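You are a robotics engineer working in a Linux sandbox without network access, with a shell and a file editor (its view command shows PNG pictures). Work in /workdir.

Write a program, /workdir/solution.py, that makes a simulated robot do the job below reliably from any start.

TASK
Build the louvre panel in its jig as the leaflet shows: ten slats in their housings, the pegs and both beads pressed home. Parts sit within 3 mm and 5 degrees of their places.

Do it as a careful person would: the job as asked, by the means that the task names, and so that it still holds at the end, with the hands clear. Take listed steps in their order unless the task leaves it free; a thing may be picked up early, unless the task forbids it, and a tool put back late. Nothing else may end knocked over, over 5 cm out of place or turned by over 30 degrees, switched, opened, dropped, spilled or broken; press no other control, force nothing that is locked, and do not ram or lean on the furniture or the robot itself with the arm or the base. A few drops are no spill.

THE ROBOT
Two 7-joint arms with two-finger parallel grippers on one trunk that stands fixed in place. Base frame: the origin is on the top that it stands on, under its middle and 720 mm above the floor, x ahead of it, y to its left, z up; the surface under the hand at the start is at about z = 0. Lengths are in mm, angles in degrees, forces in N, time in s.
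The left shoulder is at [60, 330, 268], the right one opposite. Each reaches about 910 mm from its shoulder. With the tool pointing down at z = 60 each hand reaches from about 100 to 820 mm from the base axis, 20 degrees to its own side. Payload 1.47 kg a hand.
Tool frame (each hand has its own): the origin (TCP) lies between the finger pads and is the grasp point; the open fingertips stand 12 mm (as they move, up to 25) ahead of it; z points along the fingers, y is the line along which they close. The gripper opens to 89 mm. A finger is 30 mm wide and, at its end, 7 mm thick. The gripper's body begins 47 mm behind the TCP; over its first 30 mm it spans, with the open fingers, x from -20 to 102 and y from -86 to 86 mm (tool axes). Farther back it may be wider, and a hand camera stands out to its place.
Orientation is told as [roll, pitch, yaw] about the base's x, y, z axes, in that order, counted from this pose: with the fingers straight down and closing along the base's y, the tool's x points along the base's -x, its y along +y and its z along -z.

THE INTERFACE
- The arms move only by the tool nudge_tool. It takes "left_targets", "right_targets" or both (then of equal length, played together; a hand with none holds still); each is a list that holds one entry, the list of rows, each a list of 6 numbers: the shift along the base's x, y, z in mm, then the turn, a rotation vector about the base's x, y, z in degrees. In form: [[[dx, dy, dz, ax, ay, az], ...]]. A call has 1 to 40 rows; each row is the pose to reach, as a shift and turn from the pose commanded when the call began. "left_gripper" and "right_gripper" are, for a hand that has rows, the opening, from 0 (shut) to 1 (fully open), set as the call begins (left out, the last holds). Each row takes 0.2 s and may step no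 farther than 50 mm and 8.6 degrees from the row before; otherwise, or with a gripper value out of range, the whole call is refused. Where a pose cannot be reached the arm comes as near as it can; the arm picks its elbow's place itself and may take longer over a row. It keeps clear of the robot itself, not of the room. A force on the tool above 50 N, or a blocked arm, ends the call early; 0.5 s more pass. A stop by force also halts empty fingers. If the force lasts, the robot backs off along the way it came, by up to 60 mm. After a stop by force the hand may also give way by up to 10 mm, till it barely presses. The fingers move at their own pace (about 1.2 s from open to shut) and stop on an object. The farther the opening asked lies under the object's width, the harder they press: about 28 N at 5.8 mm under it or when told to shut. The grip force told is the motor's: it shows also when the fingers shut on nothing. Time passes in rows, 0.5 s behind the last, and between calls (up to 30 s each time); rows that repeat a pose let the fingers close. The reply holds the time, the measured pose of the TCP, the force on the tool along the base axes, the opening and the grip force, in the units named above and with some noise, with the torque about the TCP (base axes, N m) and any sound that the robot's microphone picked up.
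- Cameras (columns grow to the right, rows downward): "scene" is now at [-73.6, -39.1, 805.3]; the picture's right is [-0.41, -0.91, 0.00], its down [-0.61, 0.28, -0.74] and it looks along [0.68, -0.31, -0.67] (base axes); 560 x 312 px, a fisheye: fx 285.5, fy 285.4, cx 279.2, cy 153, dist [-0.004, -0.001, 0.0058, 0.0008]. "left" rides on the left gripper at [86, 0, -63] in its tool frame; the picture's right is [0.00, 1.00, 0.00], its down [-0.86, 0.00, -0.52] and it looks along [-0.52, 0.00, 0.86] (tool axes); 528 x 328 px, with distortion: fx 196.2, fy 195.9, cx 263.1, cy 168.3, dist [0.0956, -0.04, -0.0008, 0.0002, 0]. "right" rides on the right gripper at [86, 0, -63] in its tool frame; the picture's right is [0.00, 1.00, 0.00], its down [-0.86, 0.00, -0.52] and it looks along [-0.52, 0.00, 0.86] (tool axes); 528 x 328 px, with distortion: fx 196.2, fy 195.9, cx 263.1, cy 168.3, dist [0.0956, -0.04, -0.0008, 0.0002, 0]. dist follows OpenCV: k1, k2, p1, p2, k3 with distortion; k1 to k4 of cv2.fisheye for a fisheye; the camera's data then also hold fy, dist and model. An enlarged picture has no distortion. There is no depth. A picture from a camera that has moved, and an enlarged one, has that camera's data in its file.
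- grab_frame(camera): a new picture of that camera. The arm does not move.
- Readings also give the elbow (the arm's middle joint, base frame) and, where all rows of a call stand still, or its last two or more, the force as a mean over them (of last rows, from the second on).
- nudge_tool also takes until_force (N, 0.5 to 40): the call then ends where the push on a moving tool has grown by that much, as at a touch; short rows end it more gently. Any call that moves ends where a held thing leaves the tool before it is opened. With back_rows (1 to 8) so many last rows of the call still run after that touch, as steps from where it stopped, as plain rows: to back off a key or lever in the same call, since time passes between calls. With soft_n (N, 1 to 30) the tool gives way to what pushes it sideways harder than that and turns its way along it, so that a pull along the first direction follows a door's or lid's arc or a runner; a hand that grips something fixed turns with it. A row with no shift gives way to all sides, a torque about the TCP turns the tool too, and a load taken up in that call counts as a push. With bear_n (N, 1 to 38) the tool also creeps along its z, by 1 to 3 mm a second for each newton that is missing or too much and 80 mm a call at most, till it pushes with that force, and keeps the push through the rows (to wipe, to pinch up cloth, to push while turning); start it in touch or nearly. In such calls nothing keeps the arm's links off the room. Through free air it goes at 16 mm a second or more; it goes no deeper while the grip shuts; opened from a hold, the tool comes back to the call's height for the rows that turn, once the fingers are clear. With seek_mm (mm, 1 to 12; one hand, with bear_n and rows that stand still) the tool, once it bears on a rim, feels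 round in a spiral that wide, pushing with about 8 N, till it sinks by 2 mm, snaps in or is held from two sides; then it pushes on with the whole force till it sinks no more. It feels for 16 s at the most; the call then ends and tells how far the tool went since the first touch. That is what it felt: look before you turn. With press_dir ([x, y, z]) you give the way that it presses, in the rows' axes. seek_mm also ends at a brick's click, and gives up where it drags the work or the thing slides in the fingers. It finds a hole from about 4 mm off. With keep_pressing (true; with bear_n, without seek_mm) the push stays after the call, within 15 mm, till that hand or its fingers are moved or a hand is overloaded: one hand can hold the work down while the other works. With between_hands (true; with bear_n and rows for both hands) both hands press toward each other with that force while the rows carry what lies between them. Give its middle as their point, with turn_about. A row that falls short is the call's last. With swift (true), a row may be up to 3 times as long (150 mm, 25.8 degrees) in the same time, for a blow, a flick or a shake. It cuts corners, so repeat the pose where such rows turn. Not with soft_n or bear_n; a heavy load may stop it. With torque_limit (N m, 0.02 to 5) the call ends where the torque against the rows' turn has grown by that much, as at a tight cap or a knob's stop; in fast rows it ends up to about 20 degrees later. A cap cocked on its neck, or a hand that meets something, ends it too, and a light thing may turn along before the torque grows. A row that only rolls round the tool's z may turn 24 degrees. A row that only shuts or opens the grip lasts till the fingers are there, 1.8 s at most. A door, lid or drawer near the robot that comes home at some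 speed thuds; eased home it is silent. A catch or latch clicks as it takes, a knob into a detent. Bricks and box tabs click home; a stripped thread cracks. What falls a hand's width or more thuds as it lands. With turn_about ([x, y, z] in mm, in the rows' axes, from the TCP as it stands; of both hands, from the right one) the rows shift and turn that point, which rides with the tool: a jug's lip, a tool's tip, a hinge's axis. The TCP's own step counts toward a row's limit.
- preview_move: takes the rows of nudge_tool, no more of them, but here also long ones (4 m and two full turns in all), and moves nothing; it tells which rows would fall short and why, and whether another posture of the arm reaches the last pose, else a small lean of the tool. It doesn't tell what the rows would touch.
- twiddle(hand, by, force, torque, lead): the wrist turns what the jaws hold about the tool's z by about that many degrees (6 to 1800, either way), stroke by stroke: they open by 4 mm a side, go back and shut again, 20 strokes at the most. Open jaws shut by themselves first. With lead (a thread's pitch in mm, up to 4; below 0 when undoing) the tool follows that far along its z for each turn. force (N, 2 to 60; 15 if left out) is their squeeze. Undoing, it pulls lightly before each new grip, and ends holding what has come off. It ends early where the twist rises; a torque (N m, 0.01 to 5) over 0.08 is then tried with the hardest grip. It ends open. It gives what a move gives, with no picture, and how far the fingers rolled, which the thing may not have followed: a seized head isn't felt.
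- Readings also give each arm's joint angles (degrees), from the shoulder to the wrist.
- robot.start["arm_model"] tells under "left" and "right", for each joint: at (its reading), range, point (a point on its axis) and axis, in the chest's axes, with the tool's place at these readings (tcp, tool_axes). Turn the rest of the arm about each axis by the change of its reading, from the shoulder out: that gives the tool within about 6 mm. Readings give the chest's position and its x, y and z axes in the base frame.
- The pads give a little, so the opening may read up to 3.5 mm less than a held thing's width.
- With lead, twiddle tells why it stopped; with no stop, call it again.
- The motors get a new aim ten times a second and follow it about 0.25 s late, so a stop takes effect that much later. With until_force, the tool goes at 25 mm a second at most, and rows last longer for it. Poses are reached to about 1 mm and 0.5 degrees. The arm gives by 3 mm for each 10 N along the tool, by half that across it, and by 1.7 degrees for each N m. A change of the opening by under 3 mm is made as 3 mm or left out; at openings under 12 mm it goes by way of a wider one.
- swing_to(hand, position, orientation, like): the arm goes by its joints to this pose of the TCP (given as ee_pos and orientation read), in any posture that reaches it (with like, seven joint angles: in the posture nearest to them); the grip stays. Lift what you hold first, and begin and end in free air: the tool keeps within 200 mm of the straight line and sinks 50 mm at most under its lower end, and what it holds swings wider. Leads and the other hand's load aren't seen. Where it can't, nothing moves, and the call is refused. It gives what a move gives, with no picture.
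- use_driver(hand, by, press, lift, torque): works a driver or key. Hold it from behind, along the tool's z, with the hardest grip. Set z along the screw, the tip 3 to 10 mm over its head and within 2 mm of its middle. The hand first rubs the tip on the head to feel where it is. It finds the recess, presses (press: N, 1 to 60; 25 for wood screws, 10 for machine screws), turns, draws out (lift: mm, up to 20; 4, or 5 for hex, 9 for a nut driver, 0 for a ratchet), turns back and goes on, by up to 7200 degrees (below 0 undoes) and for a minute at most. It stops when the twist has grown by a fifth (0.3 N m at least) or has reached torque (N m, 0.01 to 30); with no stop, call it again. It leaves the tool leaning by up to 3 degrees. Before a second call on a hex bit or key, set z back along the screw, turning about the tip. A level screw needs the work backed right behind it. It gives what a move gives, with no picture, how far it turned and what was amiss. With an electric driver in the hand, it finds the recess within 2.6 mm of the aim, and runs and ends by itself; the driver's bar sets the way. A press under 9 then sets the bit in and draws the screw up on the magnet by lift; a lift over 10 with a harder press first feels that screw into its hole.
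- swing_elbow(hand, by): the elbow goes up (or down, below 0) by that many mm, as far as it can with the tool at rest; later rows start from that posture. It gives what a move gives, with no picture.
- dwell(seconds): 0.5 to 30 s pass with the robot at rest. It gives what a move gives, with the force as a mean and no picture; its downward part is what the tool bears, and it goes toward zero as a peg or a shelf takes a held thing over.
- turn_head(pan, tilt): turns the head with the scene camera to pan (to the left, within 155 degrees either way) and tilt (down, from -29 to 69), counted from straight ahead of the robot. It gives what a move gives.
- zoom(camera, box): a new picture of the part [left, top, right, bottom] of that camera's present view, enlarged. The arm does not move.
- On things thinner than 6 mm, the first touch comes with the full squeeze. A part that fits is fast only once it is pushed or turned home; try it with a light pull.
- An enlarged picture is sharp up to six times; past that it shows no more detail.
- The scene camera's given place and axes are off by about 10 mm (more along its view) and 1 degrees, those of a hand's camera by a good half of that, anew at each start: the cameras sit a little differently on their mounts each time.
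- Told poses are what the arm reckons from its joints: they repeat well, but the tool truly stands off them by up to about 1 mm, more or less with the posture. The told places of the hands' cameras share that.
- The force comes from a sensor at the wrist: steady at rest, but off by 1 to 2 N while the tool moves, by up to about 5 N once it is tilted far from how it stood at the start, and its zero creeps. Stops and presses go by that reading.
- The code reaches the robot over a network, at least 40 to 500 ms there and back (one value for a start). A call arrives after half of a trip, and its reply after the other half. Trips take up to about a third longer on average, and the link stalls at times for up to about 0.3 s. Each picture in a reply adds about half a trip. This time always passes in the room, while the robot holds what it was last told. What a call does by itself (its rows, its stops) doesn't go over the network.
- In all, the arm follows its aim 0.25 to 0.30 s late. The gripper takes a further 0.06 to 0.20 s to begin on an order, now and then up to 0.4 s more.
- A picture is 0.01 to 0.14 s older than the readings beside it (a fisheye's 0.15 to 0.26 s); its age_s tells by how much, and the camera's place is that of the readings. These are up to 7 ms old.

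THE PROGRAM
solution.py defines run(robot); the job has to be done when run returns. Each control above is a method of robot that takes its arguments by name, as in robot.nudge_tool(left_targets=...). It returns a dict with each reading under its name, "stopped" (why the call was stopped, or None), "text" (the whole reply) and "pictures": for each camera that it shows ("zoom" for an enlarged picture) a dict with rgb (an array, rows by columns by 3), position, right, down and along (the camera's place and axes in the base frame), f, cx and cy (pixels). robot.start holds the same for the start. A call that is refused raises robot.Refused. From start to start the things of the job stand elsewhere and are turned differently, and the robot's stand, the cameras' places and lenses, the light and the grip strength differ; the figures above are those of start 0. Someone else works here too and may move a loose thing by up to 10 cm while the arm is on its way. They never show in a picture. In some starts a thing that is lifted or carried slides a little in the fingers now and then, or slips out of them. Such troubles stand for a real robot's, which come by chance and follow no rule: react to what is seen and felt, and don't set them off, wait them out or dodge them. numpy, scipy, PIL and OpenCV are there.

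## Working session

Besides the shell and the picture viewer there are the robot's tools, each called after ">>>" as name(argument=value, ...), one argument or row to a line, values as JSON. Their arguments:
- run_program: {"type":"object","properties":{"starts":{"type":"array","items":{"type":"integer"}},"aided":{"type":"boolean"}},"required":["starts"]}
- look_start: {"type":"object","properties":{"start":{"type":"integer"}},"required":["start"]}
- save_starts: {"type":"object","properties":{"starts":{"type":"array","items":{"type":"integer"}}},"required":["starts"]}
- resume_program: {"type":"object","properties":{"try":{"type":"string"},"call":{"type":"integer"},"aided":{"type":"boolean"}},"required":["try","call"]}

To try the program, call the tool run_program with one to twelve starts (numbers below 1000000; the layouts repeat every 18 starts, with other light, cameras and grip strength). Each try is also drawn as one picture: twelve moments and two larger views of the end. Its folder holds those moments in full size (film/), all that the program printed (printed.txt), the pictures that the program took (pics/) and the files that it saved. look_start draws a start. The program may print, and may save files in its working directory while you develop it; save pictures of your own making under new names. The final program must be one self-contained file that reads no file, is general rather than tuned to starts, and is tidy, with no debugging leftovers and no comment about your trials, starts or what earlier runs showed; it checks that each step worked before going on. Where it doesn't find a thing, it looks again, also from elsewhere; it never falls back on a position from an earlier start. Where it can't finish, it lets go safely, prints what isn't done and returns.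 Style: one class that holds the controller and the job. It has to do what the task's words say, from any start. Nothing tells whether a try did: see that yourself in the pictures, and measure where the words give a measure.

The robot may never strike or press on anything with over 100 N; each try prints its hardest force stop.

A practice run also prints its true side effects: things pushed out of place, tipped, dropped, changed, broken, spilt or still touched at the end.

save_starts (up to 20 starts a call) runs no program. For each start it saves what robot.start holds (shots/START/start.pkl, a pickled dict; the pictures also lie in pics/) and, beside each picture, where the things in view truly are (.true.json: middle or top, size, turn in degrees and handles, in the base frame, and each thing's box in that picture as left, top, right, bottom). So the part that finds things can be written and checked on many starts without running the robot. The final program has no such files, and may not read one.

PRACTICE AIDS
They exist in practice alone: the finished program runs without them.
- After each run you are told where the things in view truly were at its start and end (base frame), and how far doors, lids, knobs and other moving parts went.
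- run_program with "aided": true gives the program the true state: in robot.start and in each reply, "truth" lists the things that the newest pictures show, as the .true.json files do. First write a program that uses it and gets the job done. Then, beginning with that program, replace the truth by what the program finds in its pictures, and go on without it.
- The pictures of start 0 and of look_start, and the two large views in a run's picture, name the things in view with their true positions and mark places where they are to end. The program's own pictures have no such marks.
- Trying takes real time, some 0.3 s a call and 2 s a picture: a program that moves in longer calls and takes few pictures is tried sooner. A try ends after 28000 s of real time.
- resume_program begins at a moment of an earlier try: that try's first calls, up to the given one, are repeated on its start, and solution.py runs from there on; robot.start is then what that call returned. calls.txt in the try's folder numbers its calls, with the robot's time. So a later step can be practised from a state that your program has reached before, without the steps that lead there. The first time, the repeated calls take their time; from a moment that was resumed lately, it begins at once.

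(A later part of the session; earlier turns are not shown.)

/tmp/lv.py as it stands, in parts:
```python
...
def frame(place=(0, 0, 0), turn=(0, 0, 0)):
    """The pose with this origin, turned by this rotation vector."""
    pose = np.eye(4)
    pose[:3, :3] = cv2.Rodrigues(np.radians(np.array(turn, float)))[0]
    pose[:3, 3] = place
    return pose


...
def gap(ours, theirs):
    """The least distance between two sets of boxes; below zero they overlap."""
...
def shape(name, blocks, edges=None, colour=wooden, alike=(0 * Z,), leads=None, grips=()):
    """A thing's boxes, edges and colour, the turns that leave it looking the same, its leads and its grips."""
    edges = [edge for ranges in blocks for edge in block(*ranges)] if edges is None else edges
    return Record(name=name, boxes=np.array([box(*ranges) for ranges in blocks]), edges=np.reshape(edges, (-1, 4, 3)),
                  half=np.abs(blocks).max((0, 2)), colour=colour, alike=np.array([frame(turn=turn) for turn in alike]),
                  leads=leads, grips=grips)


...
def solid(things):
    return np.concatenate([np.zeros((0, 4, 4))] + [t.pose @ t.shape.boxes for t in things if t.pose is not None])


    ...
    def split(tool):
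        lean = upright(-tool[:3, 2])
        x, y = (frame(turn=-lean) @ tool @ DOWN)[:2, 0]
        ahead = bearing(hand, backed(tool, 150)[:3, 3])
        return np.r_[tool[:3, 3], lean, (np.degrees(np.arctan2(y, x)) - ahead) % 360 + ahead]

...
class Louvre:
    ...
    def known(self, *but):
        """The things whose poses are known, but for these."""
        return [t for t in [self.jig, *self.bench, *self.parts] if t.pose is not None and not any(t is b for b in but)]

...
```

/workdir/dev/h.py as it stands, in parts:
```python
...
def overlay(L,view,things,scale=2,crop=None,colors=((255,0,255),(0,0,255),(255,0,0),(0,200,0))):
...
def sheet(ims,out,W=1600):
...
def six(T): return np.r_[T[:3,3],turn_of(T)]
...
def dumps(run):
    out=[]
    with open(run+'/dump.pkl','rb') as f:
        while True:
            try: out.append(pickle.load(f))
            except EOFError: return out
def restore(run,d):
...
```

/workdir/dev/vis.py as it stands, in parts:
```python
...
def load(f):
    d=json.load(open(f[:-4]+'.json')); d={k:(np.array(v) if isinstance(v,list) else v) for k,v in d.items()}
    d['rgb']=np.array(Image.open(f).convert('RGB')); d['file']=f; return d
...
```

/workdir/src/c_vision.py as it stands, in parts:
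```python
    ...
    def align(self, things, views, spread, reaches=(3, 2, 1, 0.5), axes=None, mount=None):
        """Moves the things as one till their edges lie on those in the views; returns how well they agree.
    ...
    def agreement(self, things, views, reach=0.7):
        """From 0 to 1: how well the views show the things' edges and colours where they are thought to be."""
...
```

```bash
cd /workdir; python3 - <<'E'
import pickle,glob,numpy as np
for d in sorted(glob.glob('shots/*'),key=lambda s:int(s.split('/')[1])):
    s=pickle.load(open(d+'/start.pkl','rb'))
    n=int(d.split('/')[1])
    print(n,n%18,s['left_ee_pos'],s['left_orientation'],np.round(s['left_joint angles']).astype(int).tolist(),'|',s['right_ee_pos'],np.round(s['right_joint angles']).astype(int).tolist())
E
ls runs/039_start64 runs/039_start64/*
```

```text
0 0 [405.5, 221.9, 282.6] [0.0, 0.1, 0.1] [37, -24, -17, 130, -7, 73, -156] | [362.9, -147.9, 371.9] [58, -26, -20, 116, -9, 88, -140]
1 1 [355.4, 163.7, 358.5] [0.0, 0.0, 0.0] [61, -30, -23, 120, -11, 87, -139] | [356.1, -162.4, 324.6] [60, -30, -24, 126, -12, 82, -139]
2 2 [427.6, 176.7, 270.4] [0.0, 0.0, 0.0] [39, -16, -15, 126, -4, 70, -154] | [364.0, -144.2, 342.0] [60, -26, -22, 121, -10, 83, -139]
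3 3 [358.4, 157.6, 326.5] [0.0, 0.1, 0.1] [62, -29, -24, 125, -12, 82, -138] | [414.2, -206.4, 294.0] [79, -33, -48, 125, -24, 80, -138]
4 4 [453.9, 91.7, 279.9] [0.0, 0.0, 0.0] [29, -3, 2, 112, 0, 71, -149] | [338.1, -197.9, 354.4] [62, -38, -25, 126, -15, 89, -138]
5 5 [345.0, 184.7, 345.9] [-0.1, 0.3, 0.3] [52, -32, -18, 125, -10, 86, -142] | [437.7, -151.2, 267.1] [83, -19, -52, 122, -16, 71, -141]
6 6 [417.8, 199.5, 315.8] [-0.2, -0.1, 0.3] [38, -20, -15, 122, -5, 78, -155] | [404.9, -224.3, 332.9] [77, -36, -44, 121, -24, 87, -139]
7 7 [446.4, 235.9, 279.0] [0.0, 0.0, 0.0] [75, -27, -52, 124, -22, 75, -147] | [417.6, -200.4, 263.0] [80, -31, -50, 129, -24, 74, -138]
8 8 [436.8, 153.7, 268.8] [0.0, 0.1, 0.2] [40, -12, -13, 122, -3, 69, -152] | [407.0, -219.5, 330.5] [78, -35, -44, 121, -24, 86, -139]
9 9 [360.5, 153.2, 362.8] [0.0, 0.0, 0.1] [61, -27, -23, 118, -10, 87, -139] | [411.7, -211.1, 279.7] [79, -34, -48, 128, -25, 78, -138]
10 10 [222.4, 321.7, 341.0] [0.0, -0.1, 0.0] [59, -72, -20, 140, -21, 110, -135] | [462.3, 27.2, 326.8] [33, 12, 10, 86, -2, 82, -137]
11 11 [361.1, 150.8, 330.8] [0.0, 0.0, 0.0] [62, -28, -24, 124, -11, 82, -138] | [424.4, -184.8, 305.9] [83, -29, -49, 120, -22, 80, -139]
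12 12 [438.1, 681.2, 316.8] [-0.1, -0.1, 0.0] [-46, 7, 3, 94, 0, 79, 137] | [421.1, -192.2, 302.9] [82, -30, -49, 122, -23, 80, -138]
13 13 [368.8, 131.4, 326.1] [0.0, 0.0, -0.1] [61, -24, -23, 122, -9, 80, -138] | [370.2, -127.2, 349.8] [60, -23, -21, 117, -8, 84, -139]
14 14 [378.9, 99.4, 369.1] [0.0, 0.0, 0.0] [38, -16, -2, 110, 0, 86, -144] | [446.4, -238.8, 265.4] [88, -37, -60, 125, -32, 78, -139]
15 15 [438.7, 680.6, 308.5] [0.0, 0.1, 0.0] [-45, 7, 3, 95, 0, 78, 138] | [437.3, -153.0, 263.8] [83, -19, -52, 123, -16, 70, -141]
16 16 [371.9, 122.7, 337.5] [0.0, 0.0, 0.1] [61, -22, -22, 119, -8, 82, -138] | [420.4, -192.8, 296.2] [81, -30, -48, 123, -22, 79, -139]
17 17 [384.5, 74.2, 350.7] [0.0, 0.0, 0.0] [40, -13, -1, 110, 0, 82, -141] | [375.2, -270.6, 334.5] [72, -46, -40, 126, -28, 92, -139]
28 10 [386.4, 511.3, 307.4] [0.0, 0.0, 0.0] [-8, -22, -18, 124, -7, 77, 157] | [531.8, -3.6, 284.7] [13, 21, 28, 82, -10, 79, -139]
46 10 [464.2, 467.5, 294.4] [0.0, 0.1, 0.0] [0, -10, -17, 117, -3, 74, 164] | [462.8, 5.9, 305.1] [29, 9, 12, 93, -2, 78, -139]
64 10 [357.7, 393.4, 354.2] [0.0, 0.1, 0.3] [66, -59, -42, 123, -36, 105, -149] | [319.4, 26.1, 367.1] [33, -7, 19, 102, 2, 85, -128]
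82 10 [320.8, 333.4, 371.9] [-0.1, 0.0, 0.1] [59, -54, -31, 126, -25, 103, -146] | [524.9, 3.0, 289.0] [19, 20, 22, 82, -7, 79, -140]
100 10 [317.3, 384.5, 371.9] [0.0, 0.0, 0.0] [56, -58, -34, 125, -29, 106, -152] | [458.0, 66.4, 269.1] [38, 17, 8, 89, -2, 74, -134]
118 10 [375.9, 451.3, 303.2] [0.0, 0.1, 0.0] [-8, -28, -10, 130, -5, 77, 164] | [388.6, 51.0, 358.7] [38, 5, 12, 89, -1, 86, -130]
136 10 [408.4, 493.9, 338.2] [0.0, 0.0, 0.0] [-6, -19, -16, 117, -5, 81, 160] | [462.9, 5.6, 274.5] [29, 9, 11, 98, -2, 73, -139]
154 10 [323.7, 330.9, 372.4] [0.0, 0.0, 0.0] [59, -54, -31, 126, -25, 102, -146] | [511.1, 23.7, 270.8] [23, 20, 18, 85, -7, 76, -138]
172 10 [385.7, 540.6, 372.1] [0.0, -0.1, 0.1] [-10, -18, -19, 110, -6, 87, 153] | [391.5, 14.0, 367.3] [39, 0, 8, 94, 0, 86, -134]
190 10 [221.3, 323.1, 303.5] [0.0, -0.1, 0.0] [54, -76, -22, 148, -22, 106, -138] | [389.9, 36.3, 297.4] [36, 3, 12, 102, -1, 75, -132]
208 10 [350.2, 513.3, 277.1] [0.0, 0.0, 0.0] [-9, -28, -19, 134, -9, 73, 156] | [462.5, 14.7, 362.8] [33, 12, 9, 81, -2, 88, -138]
226 10 [318.9, 335.1, 372.2] [0.0, 0.0, 0.0] [43, -49, -25, 127, -19, 98, -156] | [462.5, 22.9, 273.3] [36, 11, 6, 95, -1, 73, -138]
runs/039_start64/calls.txt
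runs/039_start64/film.png
runs/039_start64/log.txt
runs/039_start64/printed.txt
runs/039_start64/solution.py

runs/039_start64:
calls.txt
film
film.png
log.txt
pics
printed.txt
solution.py

runs/039_start64/film:
00_0s.png
01_0s.png
02_0s.png
03_6s.png
04_6s.png
05_6s.png
06_6s.png
07_6s.png
08_6s.png
09_11s.png
10_11s.png
11_11s.png

runs/039_start64/pics:
000_left.json
000_left.png
000_right.json
000_right.png
000_scene.json
000_scene.png
```

```bash
cd /workdir; python3 dev/sum.py '039*'; grep -n "fill bead 2" runs/039_start58/log.txt; awk '/fill bead 2/{f=1} f' runs/039_start58/log.txt | cut -c1-220 | head -70
```

```text
039_start58 END t=2167 calls 1031 cpu 178 | rail1:*Fdd rail2:dd peg1:s. peg2:s. peg3:s. peg4:*Fs. slat3:*FH slat4:*F slat5:*FH slat7:W slat8:*FFHF slat9:H slat10:pLF bead1:*Fs. bead2:*FFFFFFFF
   slat 8: !! pick the fingers missed the slat
   bead 2: !! pick the fingers missed the bead
   bead 2: !! pick the fingers missed the bead
   bead 2: !! pick the fingers missed the bead
   bead 2: !! pick the fingers missed the bead
   bead 2: !! pick the fingers missed the bead
   bead 2: !! pick the fingers missed the bead
   bead 2: !! pick the fingers missed the bead
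   bead 2: !! pick the fingers missed the bead
039_start59 END t=1030 calls 471 cpu 80 | rail1:*F peg1:*Fs. peg2:s. peg3:*Fs. peg4:H*FGFGFGFGFGFGFGFG
039_start60 END t=1161 calls 556 cpu 89 | rail1:F rail2:*F peg1:*Fs. peg2:s. peg3:*Fs. peg4:HLFH*FpFpFpFpLFHHL
   rail 1: !! pick the rail is not where it was
   peg 4: !! hand_over the peg does not sit in the fingers as it should
   peg 4: !! insert the peg does not sit in the fingers as it should
   peg 4: !! insert the peg does not sit in the fingers as it should
   peg 4: !! pick the fingers missed the peg
   peg 4: !! pick the fingers missed the peg
   peg 4: !! pick the fingers missed the peg
   peg 4: !! hand_over the peg does not sit in the fingers as it should
   peg 4: !! hand_over the peg does not sit in the fingers as it should
039_start64 END t=11 calls 5 cpu 0 | 
039_start68 END t=3067 calls 1270 cpu 495 | rail1:F rail2:*FFFFFFFF
   rail 1: !! pick the rail is not where it was
562:> fill bead 2 t=1740
> fill bead 2 t=1740
 > pick right grip [  0.    0.   26.1   0.    0.  180. ] w26 o44 of bead@[ 522.3 -518.    27.2   -0.4   -0.2    0.4] t=1740
  refit 0.72 last 0.72 bead@[ 522.3 -517.4   27.2   -0.5   -0.2    0.4] err [ 0.3 -0.4  1.2] yaw -180.0 tilt 0 #835
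  refit 0.80 last 0.79 bead@[ 526.3 -517.5   27.3   -0.5   -0.2    0.3] err [ 4.3 -0.5  1.3] yaw -180.0 tilt 0 #837
  . #839 r {'until_force': 4} [526.9, -517.3, 53.9] F [-1.3, 0.3, 1.2] T [-0.03, -0.18, 0.0] w 43.5 J [12, 25, -34, 120, 21, 40, -37]  
  . #840 r  [526.6, -517.2, 53.8] F [-1.3, 0.2, 1.8] T [-0.03, -0.14, 0.0] w 26.1 J [12, 25, -34, 120, 21, 40, -37]  
   refit 0.72 last 0.69 bead@[ 521.9 -518.2   76.6   -0.7    0.3    0.3] err [-0.1 -0.2  1.6] yaw -180.0 tilt 0 #843
   held [  4.3   0.8  26.3  -0.7  -0.  179.9]
 > insert bead 2 t=1756
   refit 0.67 last 0.70 bead@[ 421.7 -229.4   86.6    0.6   -0.7   90.4] err [ 0.7 -0.4 -0.4] yaw -90.0 tilt 1 #847
   held [  4.3   0.8  26.3  -0.7  -0.  179.8]
  frame 0.50 [498.01, -227.62, 0.22]
  DROP bead@[ 421.2 -228.1   81.1    0.    -0.1   90.4]
  !! insert the bead slipped out of the fingers
 > find bead@None t=1768
  search 0.58 bead@[ 419.9 -224.4   61.1   10.1   10.    90.3] err [-0.1  3.6  3.1] yaw -90.0 tilt 0 2.0s
  refit 0.57 last 0.49 bead@[ 419.8 -222.1   61.7   11.6   12.4   90.1] err [-0.2  5.9  3.7] yaw -90.0 tilt 0 #861
 > pick right grip [  0.    0.   26.1   0.    0.  180. ] w26 o44 of bead@[ 419.8 -222.    61.8   11.7   12.4   90.1] t=1797
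  refit 0.49 last 0.49 bead@[ 420.2 -222.    61.7   11.7   12.4   90.2] err [0.2 6.  3.7] yaw -90.0 tilt 0 #864
  refit 0.47 last 0.43 bead@[ 420.  -222.    61.7   11.7   12.4   90.2] err [0.  6.  3.7] yaw -90.0 tilt 0 #867
  . #869 r {'until_force': 4} [427.3, -221.9, 86.9] F [-1.3, 0.2, 1.2] T [0.0, -0.24, 0.01] w 44.4 J [43, 8, -28, 131, 9, 57, -83]  
  . #870 r  [427.1, -222.2, 86.9] F [-1.5, 0.0, 1.1] T [0.04, -0.26, 0.01] w 0.0 J [43, 8, -28, 132, 8, 56, -82]  
  !! pick the fingers missed the bead
 > find bead@None t=1817
  search 0.48 bead@[ 421.4 -229.6   60.1  118.4 -117.5  -18.2] err [ 1.4 -3.6  9.1] yaw -90.0 tilt 0 2.1s
  refit 0.48 last 0.44 bead@[ 421.4 -228.    60.5  118.5 -117.7  -17.7] err [ 1.4 -2.   9.5] yaw -90.0 tilt 0 #886
 > pick right grip [ 0.   0.  29.1  0.   0.   0. ] w26 o44 of bead@[ 419.5 -227.9   53.   -13.2   13.3  -88.9] t=1850
  refit 0.50 last 0.50 bead@[ 419.5 -227.9   52.9  -13.2   13.3  -88.8] err [-0.5 -1.9  1.9] yaw -90.0 tilt 0 #888
  refit 0.48 last 0.43 bead@[ 419.5 -227.9   52.9  -13.2   13.3  -88.8] err [-0.5 -1.9  1.9] yaw -90.0 tilt 0 #890
  . #892 r {'until_force': 4} [428.4, -227.7, 81.2] F [-1.5, -0.2, 1.1] T [0.06, -0.26, -0.01] w 44.4 J [21, 9, -8, 130, 6, 58, -81]  
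  . #893 r  [432.1, -227.9, 85.2] F [2.1, -0.8, 6.7] T [-0.04, -0.35, 0.04] w 0.0 J [21, 9, -8, 130, 6, 57, -81]  
  !! pick the fingers missed the bead
 > find bead@None t=1867
  search 0.51 bead@[ 420.  -224.4   55.2    9.5   10.5   90. ] err [-0.   1.6  4.2] yaw -90.0 tilt 0 2.1s
  refit 0.50 last 0.47 bead@[ 419.7 -222.8   55.1   12.1   12.6   89.7] err [-0.3  3.2  4.1] yaw -90.0 tilt 0 #907
 > pick right grip [  0.    0.   26.1   0.    0.  180. ] w26 o44 of bead@[ 419.6 -222.9   55.2   12.1   12.7   89.7] t=1897
  refit 0.47 last 0.47 bead@[ 420.  -222.9   55.2   12.1   12.8   89.9] err [-0.   3.1  4.2] yaw -90.0 tilt 0 #909
  refit 0.46 last 0.43 bead@[ 420.  -222.9   55.2   12.1   12.8   89.9] err [0.  3.1 4.2] yaw -90.0 tilt 0 #911
  . #913 r {'until_force': 4} [427.2, -222.3, 79.9] F [-1.8, 0.0, 0.9] T [0.04, -0.3, 0.01] w 44.4 J [34, 9, -20, 131, 8, 56, -82]  
  . #914 r  [430.8, -222.3, 85.1] F [-1.8, -0.1, 1.6] T [0.03, -0.28, 0.01] w 0.0 J [34, 8, -20, 131, 8, 56, -82] row 1 (right hand): the held thing left the tool; the commanded pose i 
  !! pick the fingers missed the bead
 > find bead@None t=1915
  search 0.48 bead@[ 421.1 -216.7   60.  -118.2 -119.    17.7] err [1.1 9.3 9. ] yaw -90.0 tilt 0 2.0s
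  refit 0.48 last 0.48 bead@[ 421.2 -216.5   59.8 -117.3 -118.1   18.9] err [1.2 9.5 8.8] yaw -90.0 tilt 0 #929
 > pick right grip [  0.    0.   29.1   0.    0.  180. ] w26 o44 of bead@[ 419.2 -216.5   52.4   13.9   14.2   89.6] t=1946
  refit 0.49 last 0.49 bead@[ 419.1 -216.5   52.3   13.9   14.2   89.7] err [-0.9  9.5  1.3] yaw -90.0 tilt 0 #931
  refit 0.49 last 0.46 bead@[ 419.1 -216.5   52.3   13.9   14.2   89.7] err [-0.9  9.5  1.3] yaw -90.0 tilt 0 #933
  . #935 r {'until_force': 4} [428.0, -216.4, 80.1] F [-1.8, -0.3, 1.3] T [0.08, -0.33, -0.01] w 44.4 J [19, 10, -4, 129, 6, 58, -79]  
  . #936 r  [432.2, -216.2, 85.0] F [-1.8, -0.4, 1.3] T [0.09, -0.3, -0.01] w 0.0 J [19, 10, -4, 128, 6, 58, -79] row 1 (right hand): the held thing left the tool; the commanded pose i 
  !! pick the fingers missed the bead
 > find bead@None t=1964
  search 0.50 bead@[ 420.7 -231.3   60.4  119.9 -119.   -15.7] err [ 1.7 -5.3  9.4] yaw -90.0 tilt 0 2.0s
  refit 0.48 last 0.46 bead@[ 420.6 -230.1   60.3  119.6 -118.7  -16.3] err [ 1.6 -4.1  9.3] yaw -90.0 tilt 0 #950
 > pick right grip [ 0.   0.  29.1  0.   0.   0. ] w26 o44 of bead@[ 418.8 -230.    52.8  -11.7   12.4  -89. ] t=1993
  refit 0.49 last 0.49 bead@[ 419.  -230.    52.8  -11.7   12.4  -89. ] err [ 0.  -4.   1.8] yaw -90.0 tilt 0 #952
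  refit 0.48 last 0.45 bead@[ 418.9 -230.    52.8  -11.7   12.4  -89. ] err [-0.1 -4.   1.8] yaw -90.0 tilt 0 #954
  . #956 r {'until_force': 4} [427.1, -230.2, 81.0] F [-1.8, -0.1, 1.2] T [0.06, -0.31, 0.0] w 43.5 J [31, 8, -18, 132, 7, 55, -82]  
  . #957 r  [430.3, -230.1, 85.0] F [0.7, -0.6, 7.7] T [-0.04, -0.33, 0.0] w 0.0 J [31, 8, -18, 132, 7, 55, -82]  
  !! pick the fingers missed the bead
 > find bead@None t=2011
  search 0.50 bead@[ 420.7 -230.4   60.   119.9 -119.   -15.1] err [ 1.7 -4.4  9. ] yaw -90.0 tilt 0 1.9s
  refit 0.47 last 0.46 bead@[ 420.6 -229.9   60.3  119.2 -118.4  -16.6] err [ 1.6 -3.9  9.3] yaw -90.0 tilt 0 #971
 > pick right grip [ 0.   0.  29.1  0.   0.   0. ] w26 o44 of bead@[ 418.9 -229.9   52.7  -12.1   12.4  -89. ] t=2040
  refit 0.48 last 0.48 bead@[ 418.8 -229.9   52.6  -12.1   12.4  -88.9] err [-0.2 -3.9  1.6] yaw -90.0 tilt 0 #974
  refit 0.49 last 0.48 bead@[ 418.8 -229.9   52.6  -12.1   12.5  -88.9] err [-0.2 -3.9  1.6] yaw -90.0 tilt 0 #977
  . #979 r {'until_force': 4} [426.2, -230.4, 80.6] F [-1.8, 0.1, 1.3] T [0.01, -0.32, 0.02] w 43.5 J [44, 9, -31, 132, 10, 55, -84]  
  . #980 r  [430.6, -229.6, 85.0] F [2.1, -0.4, 7.5] T [-0.05, -0.41, 0.02] w 0.0 J [44, 9, -31, 131, 10, 56, -84]  
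  !! pick the fingers missed the bead
 > find bead@None t=2060
  search 0.49 bead@[ 420.9 -223.9   60.4 -117.8 -118.6   17.9] err [1.9 2.1 9.4] yaw -90.0 tilt 0 2.0s
```

View /workdir/runs/039_start58/film.png

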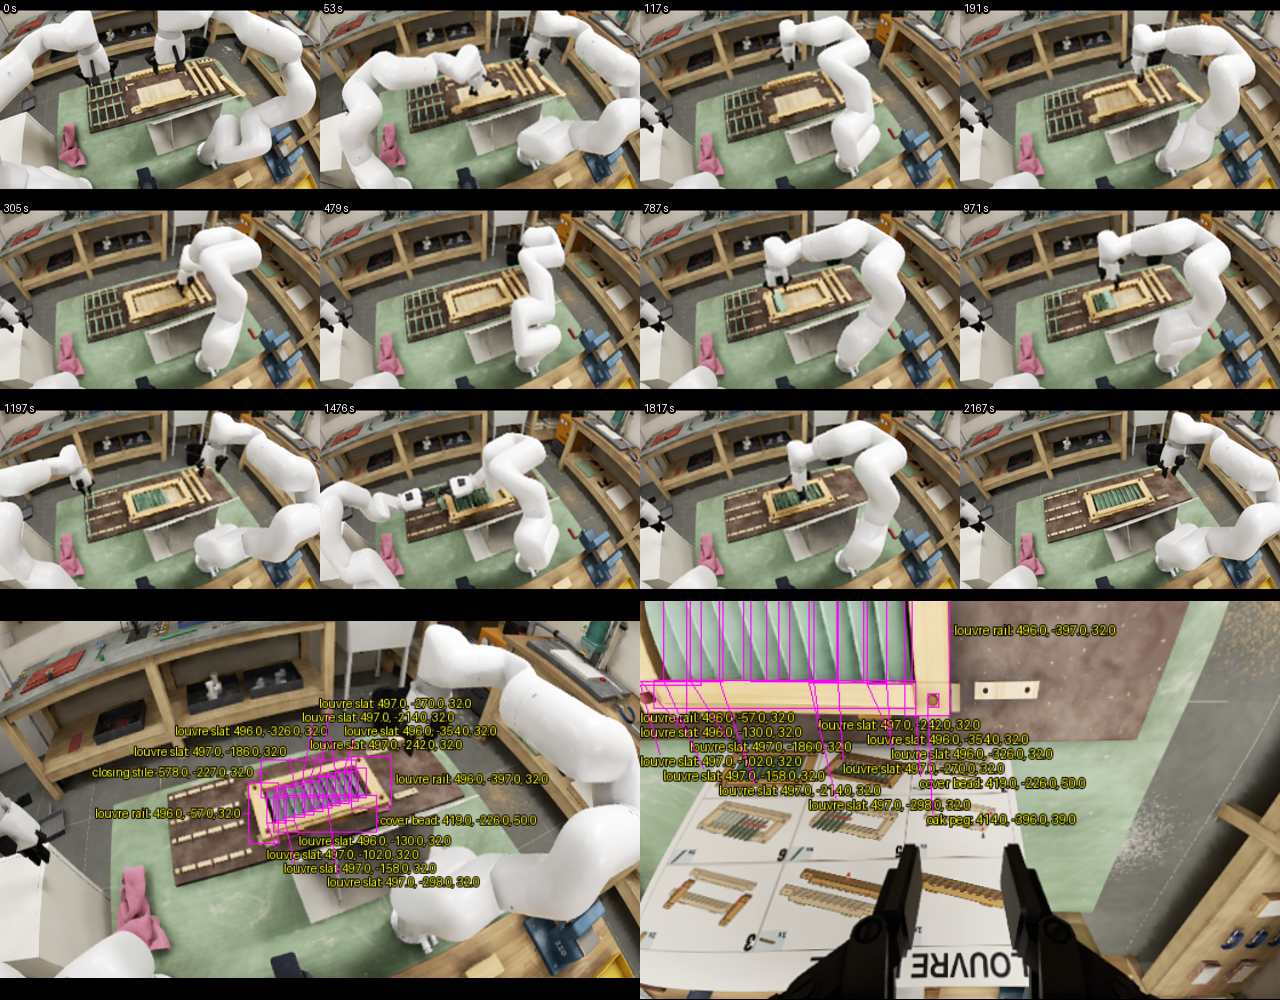

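```bash
cd /workdir; cat dev/p3.py; cat dev/h.py
```

```text
from h import *
run=sys.argv[1]; D=dumps(run); ims=[]
for c in map(int,sys.argv[2:]):
    d=next(d for d in D if d['call']==c); L,p,vs=restore(run,d); p.pose=d['pose']
    for v in vs:
        s=L.project(v,p.pose[:3,3])[0].astype(int); r=130 if v.camera!='scene' else 110; k=260/r/1.4
        x,y=np.clip(s-r,0,np.array(v.image.shape[1::-1])-2*r)
        raw=cv2.resize(v.image.clip(0,255).astype(np.uint8),None,fx=k,fy=k,interpolation=cv2.INTER_CUBIC); ov=overlay(L,v,[p],k)
        x,y,n=int(x*k),int(y*k),int(2*r*k); im=np.hstack([raw[y:y+n,x:x+n],ov[y:y+n,x:x+n]]).copy(); cv2.putText(im,str(c),(2,14),0,.5,(0,0,255),1); ims.append(im)
sheet(ims,'/workdir/pics/v1.png',1570)
import sys,os,glob,json,pickle,time
import numpy as np
from PIL import Image
np.set_printoptions(precision=2,suppress=True,linewidth=200)
src=''.join(open(f).read() for f in sorted(glob.glob('/workdir/src/[a-y]_*.py')))
open('/tmp/lv.py','w').write(src); sys.path.insert(0,'/tmp')
from lv import *
CAM=np.eye(4); CAM[:3,:3]=np.array([[0,1,0],[-.856,0,-.517],[-.517,0,.856]]).T; CAM[:3,3]=[86,0,-63]
def loadpic(f):
    d=json.load(open(f[:-4]+'.json')); d={k:(np.array(v) if isinstance(v,list) else v) for k,v in d.items()}
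    d['rgb']=np.array(Image.open(f).convert('RGB')); return d
def loadview(L,f,hand=None,opening=88.8):
    p=loadpic(f); T=frame(p['position']); T[:3,:3]=np.c_[p['right'],p['down'],p['along']]
    v=L.make_view(hand or ('left' if 'left' in os.path.basename(f) else 'right'),p,T@inv(CAM),opening); v.file=f; return v
def overlay(L,view,things,scale=2,crop=None,colors=((255,0,255),(0,0,255),(255,0,0),(0,200,0))):
    im=cv2.resize(view.image.clip(0,255).astype(np.uint8),None,fx=scale,fy=scale,interpolation=cv2.INTER_CUBIC)
    al=[]
    for i,(t,e) in enumerate(zip(things,L.visible(things,view))):
        if not len(e): continue
        P=apply(t.pose,e[:,0]); W=e[:,1]@t.pose[:3,:3].T
        a=(L.project(view,P-W*.7)[0]+.5)*scale-.5; b=(L.project(view,P+W*.7)[0]+.5)*scale-.5; al.append(a)
        for p,q in zip(a,b): cv2.line(im,tuple((p*16).astype(int)),tuple((q*16).astype(int)),colors[i%len(colors)],1,cv2.LINE_AA,4)
    if crop is not None and al:
        al=np.concatenate(al); lo=np.maximum(al.min(0)-crop,0).astype(int); hi=(al.max(0)+crop).astype(int); im=im[lo[1]:hi[1],lo[0]:hi[0]]
    return im
def sheet(ims,out,W=1600):
    rows=[];cur=[];w=0
    for im in ims:
        if im.shape[1]>W: im=cv2.resize(im,None,fx=W/im.shape[1],fy=W/im.shape[1],interpolation=cv2.INTER_AREA)
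        if w+im.shape[1]>W: rows.append(cur);cur=[];w=0
        cur.append(im);w+=im.shape[1]+2
    rows.append(cur); H=sum(max(i.shape[0] for i in r)+2 for r in rows); S=np.zeros((H,W,3),np.uint8); y=0
    for r in rows:
        x=0
        for im in r: S[y:y+im.shape[0],x:x+im.shape[1]]=im[:,:W-x]; x+=im.shape[1]+2
        y+=max(i.shape[0] for i in r)+2
    Image.fromarray(S).save(out)
def six(T): return np.r_[T[:3,3],turn_of(T)]
def nominalF(start):
    k=start%18; return np.array([497,-127,0.])+{4:[0,-100,0],17:[0,-100,0],14:[0,-50,0],10:[-50,250,0]}.get(k,[0,0,0])

def dumps(run):
    out=[]
    with open(run+'/dump.pkl','rb') as f:
        while True:
            try: out.append(pickle.load(f))
            except EOFError: return out
def restore(run,d):
    class R: start=pickle.load(open('/workdir/shots/1/start.pkl','rb'))
    L=Louvre(R); L.put_jig(d['jig']); L.mount=d['mount']; L.cast=d['cast']
    L.parts=[Record(shape=f,pose=p,seat=next((s for s in SEATS if s.name==n),None)) for (f,_),(p,n) in zip(SUPPLY,d['parts'])]
    fs=sorted((f for f in glob.glob(run+'/pics/*.png') if not os.path.basename(f).startswith('000_') and not f.endswith('_scene.png')),key=lambda f:int(os.path.basename(f).split('_')[0]))
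    vs=[]
    for h,i,g in d['views']:
        v=L.make_view(h,loadpic(fs[i])); v.gripper=g.astype(float); v.file=fs[i]; vs.append(v)
    return L,L.parts[d['part']],vs
```

```bash
cd /workdir/dev; cat > p12.py <<'E'
from h import *
run='../runs/039_start58'; D=dumps(run); ims=[]
for c,true in ((861,(420,-228,58)),(907,(420,-226,51)),(950,(419,-226,51))):
    d=next(d for d in D if d['call']==c and d['name']=='refit'); L,p,vs=restore(run,d)
    p.pose=d['pose']; a=L.agreement([p],vs); fit=p.pose
    p.pose=frame(true,90.2*Z); b=L.agreement([p],vs); b2=L.align([p],vs,(1,1,1,.3,.3,.3),(1.5,.7)); tp=p.pose
    print(c,a,six(fit),b,b2,six(tp), 'gap',gap(fit@p.shape.boxes,solid(L.known(p))))
    if c==907:
      for v in vs:
        for p.pose in (fit,tp): ims.append(overlay(L,v,[p],1.4,20))
sheet(ims,'/workdir/pics/v1.png',1570)
E
python3 p12.py
```

```text
861 0.543869503659944 [ 419.94 -224.43   61.06   10.07   10.04   90.25] 0.36762734623785176 0.4777418266953092 [ 420.84 -228.05   57.99    0.13    0.13   90.62] gap 2.6820788068232506
907 0.47161613121287327 [ 419.96 -224.42   55.21    9.47   10.48   90.02] 0.38971159943757294 0.48292735597273795 [ 420.88 -225.46   51.36    0.08    0.02   90.33] gap -4.091727889209215
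950 0.5013551646699822 [ 420.71 -231.33   60.35  119.86 -118.97  -15.66] 0.3350007211113946 0.5012401003050352 [ 420.08 -225.74   50.71    0.09    0.05   90.35] gap -0.4138847838686477
```

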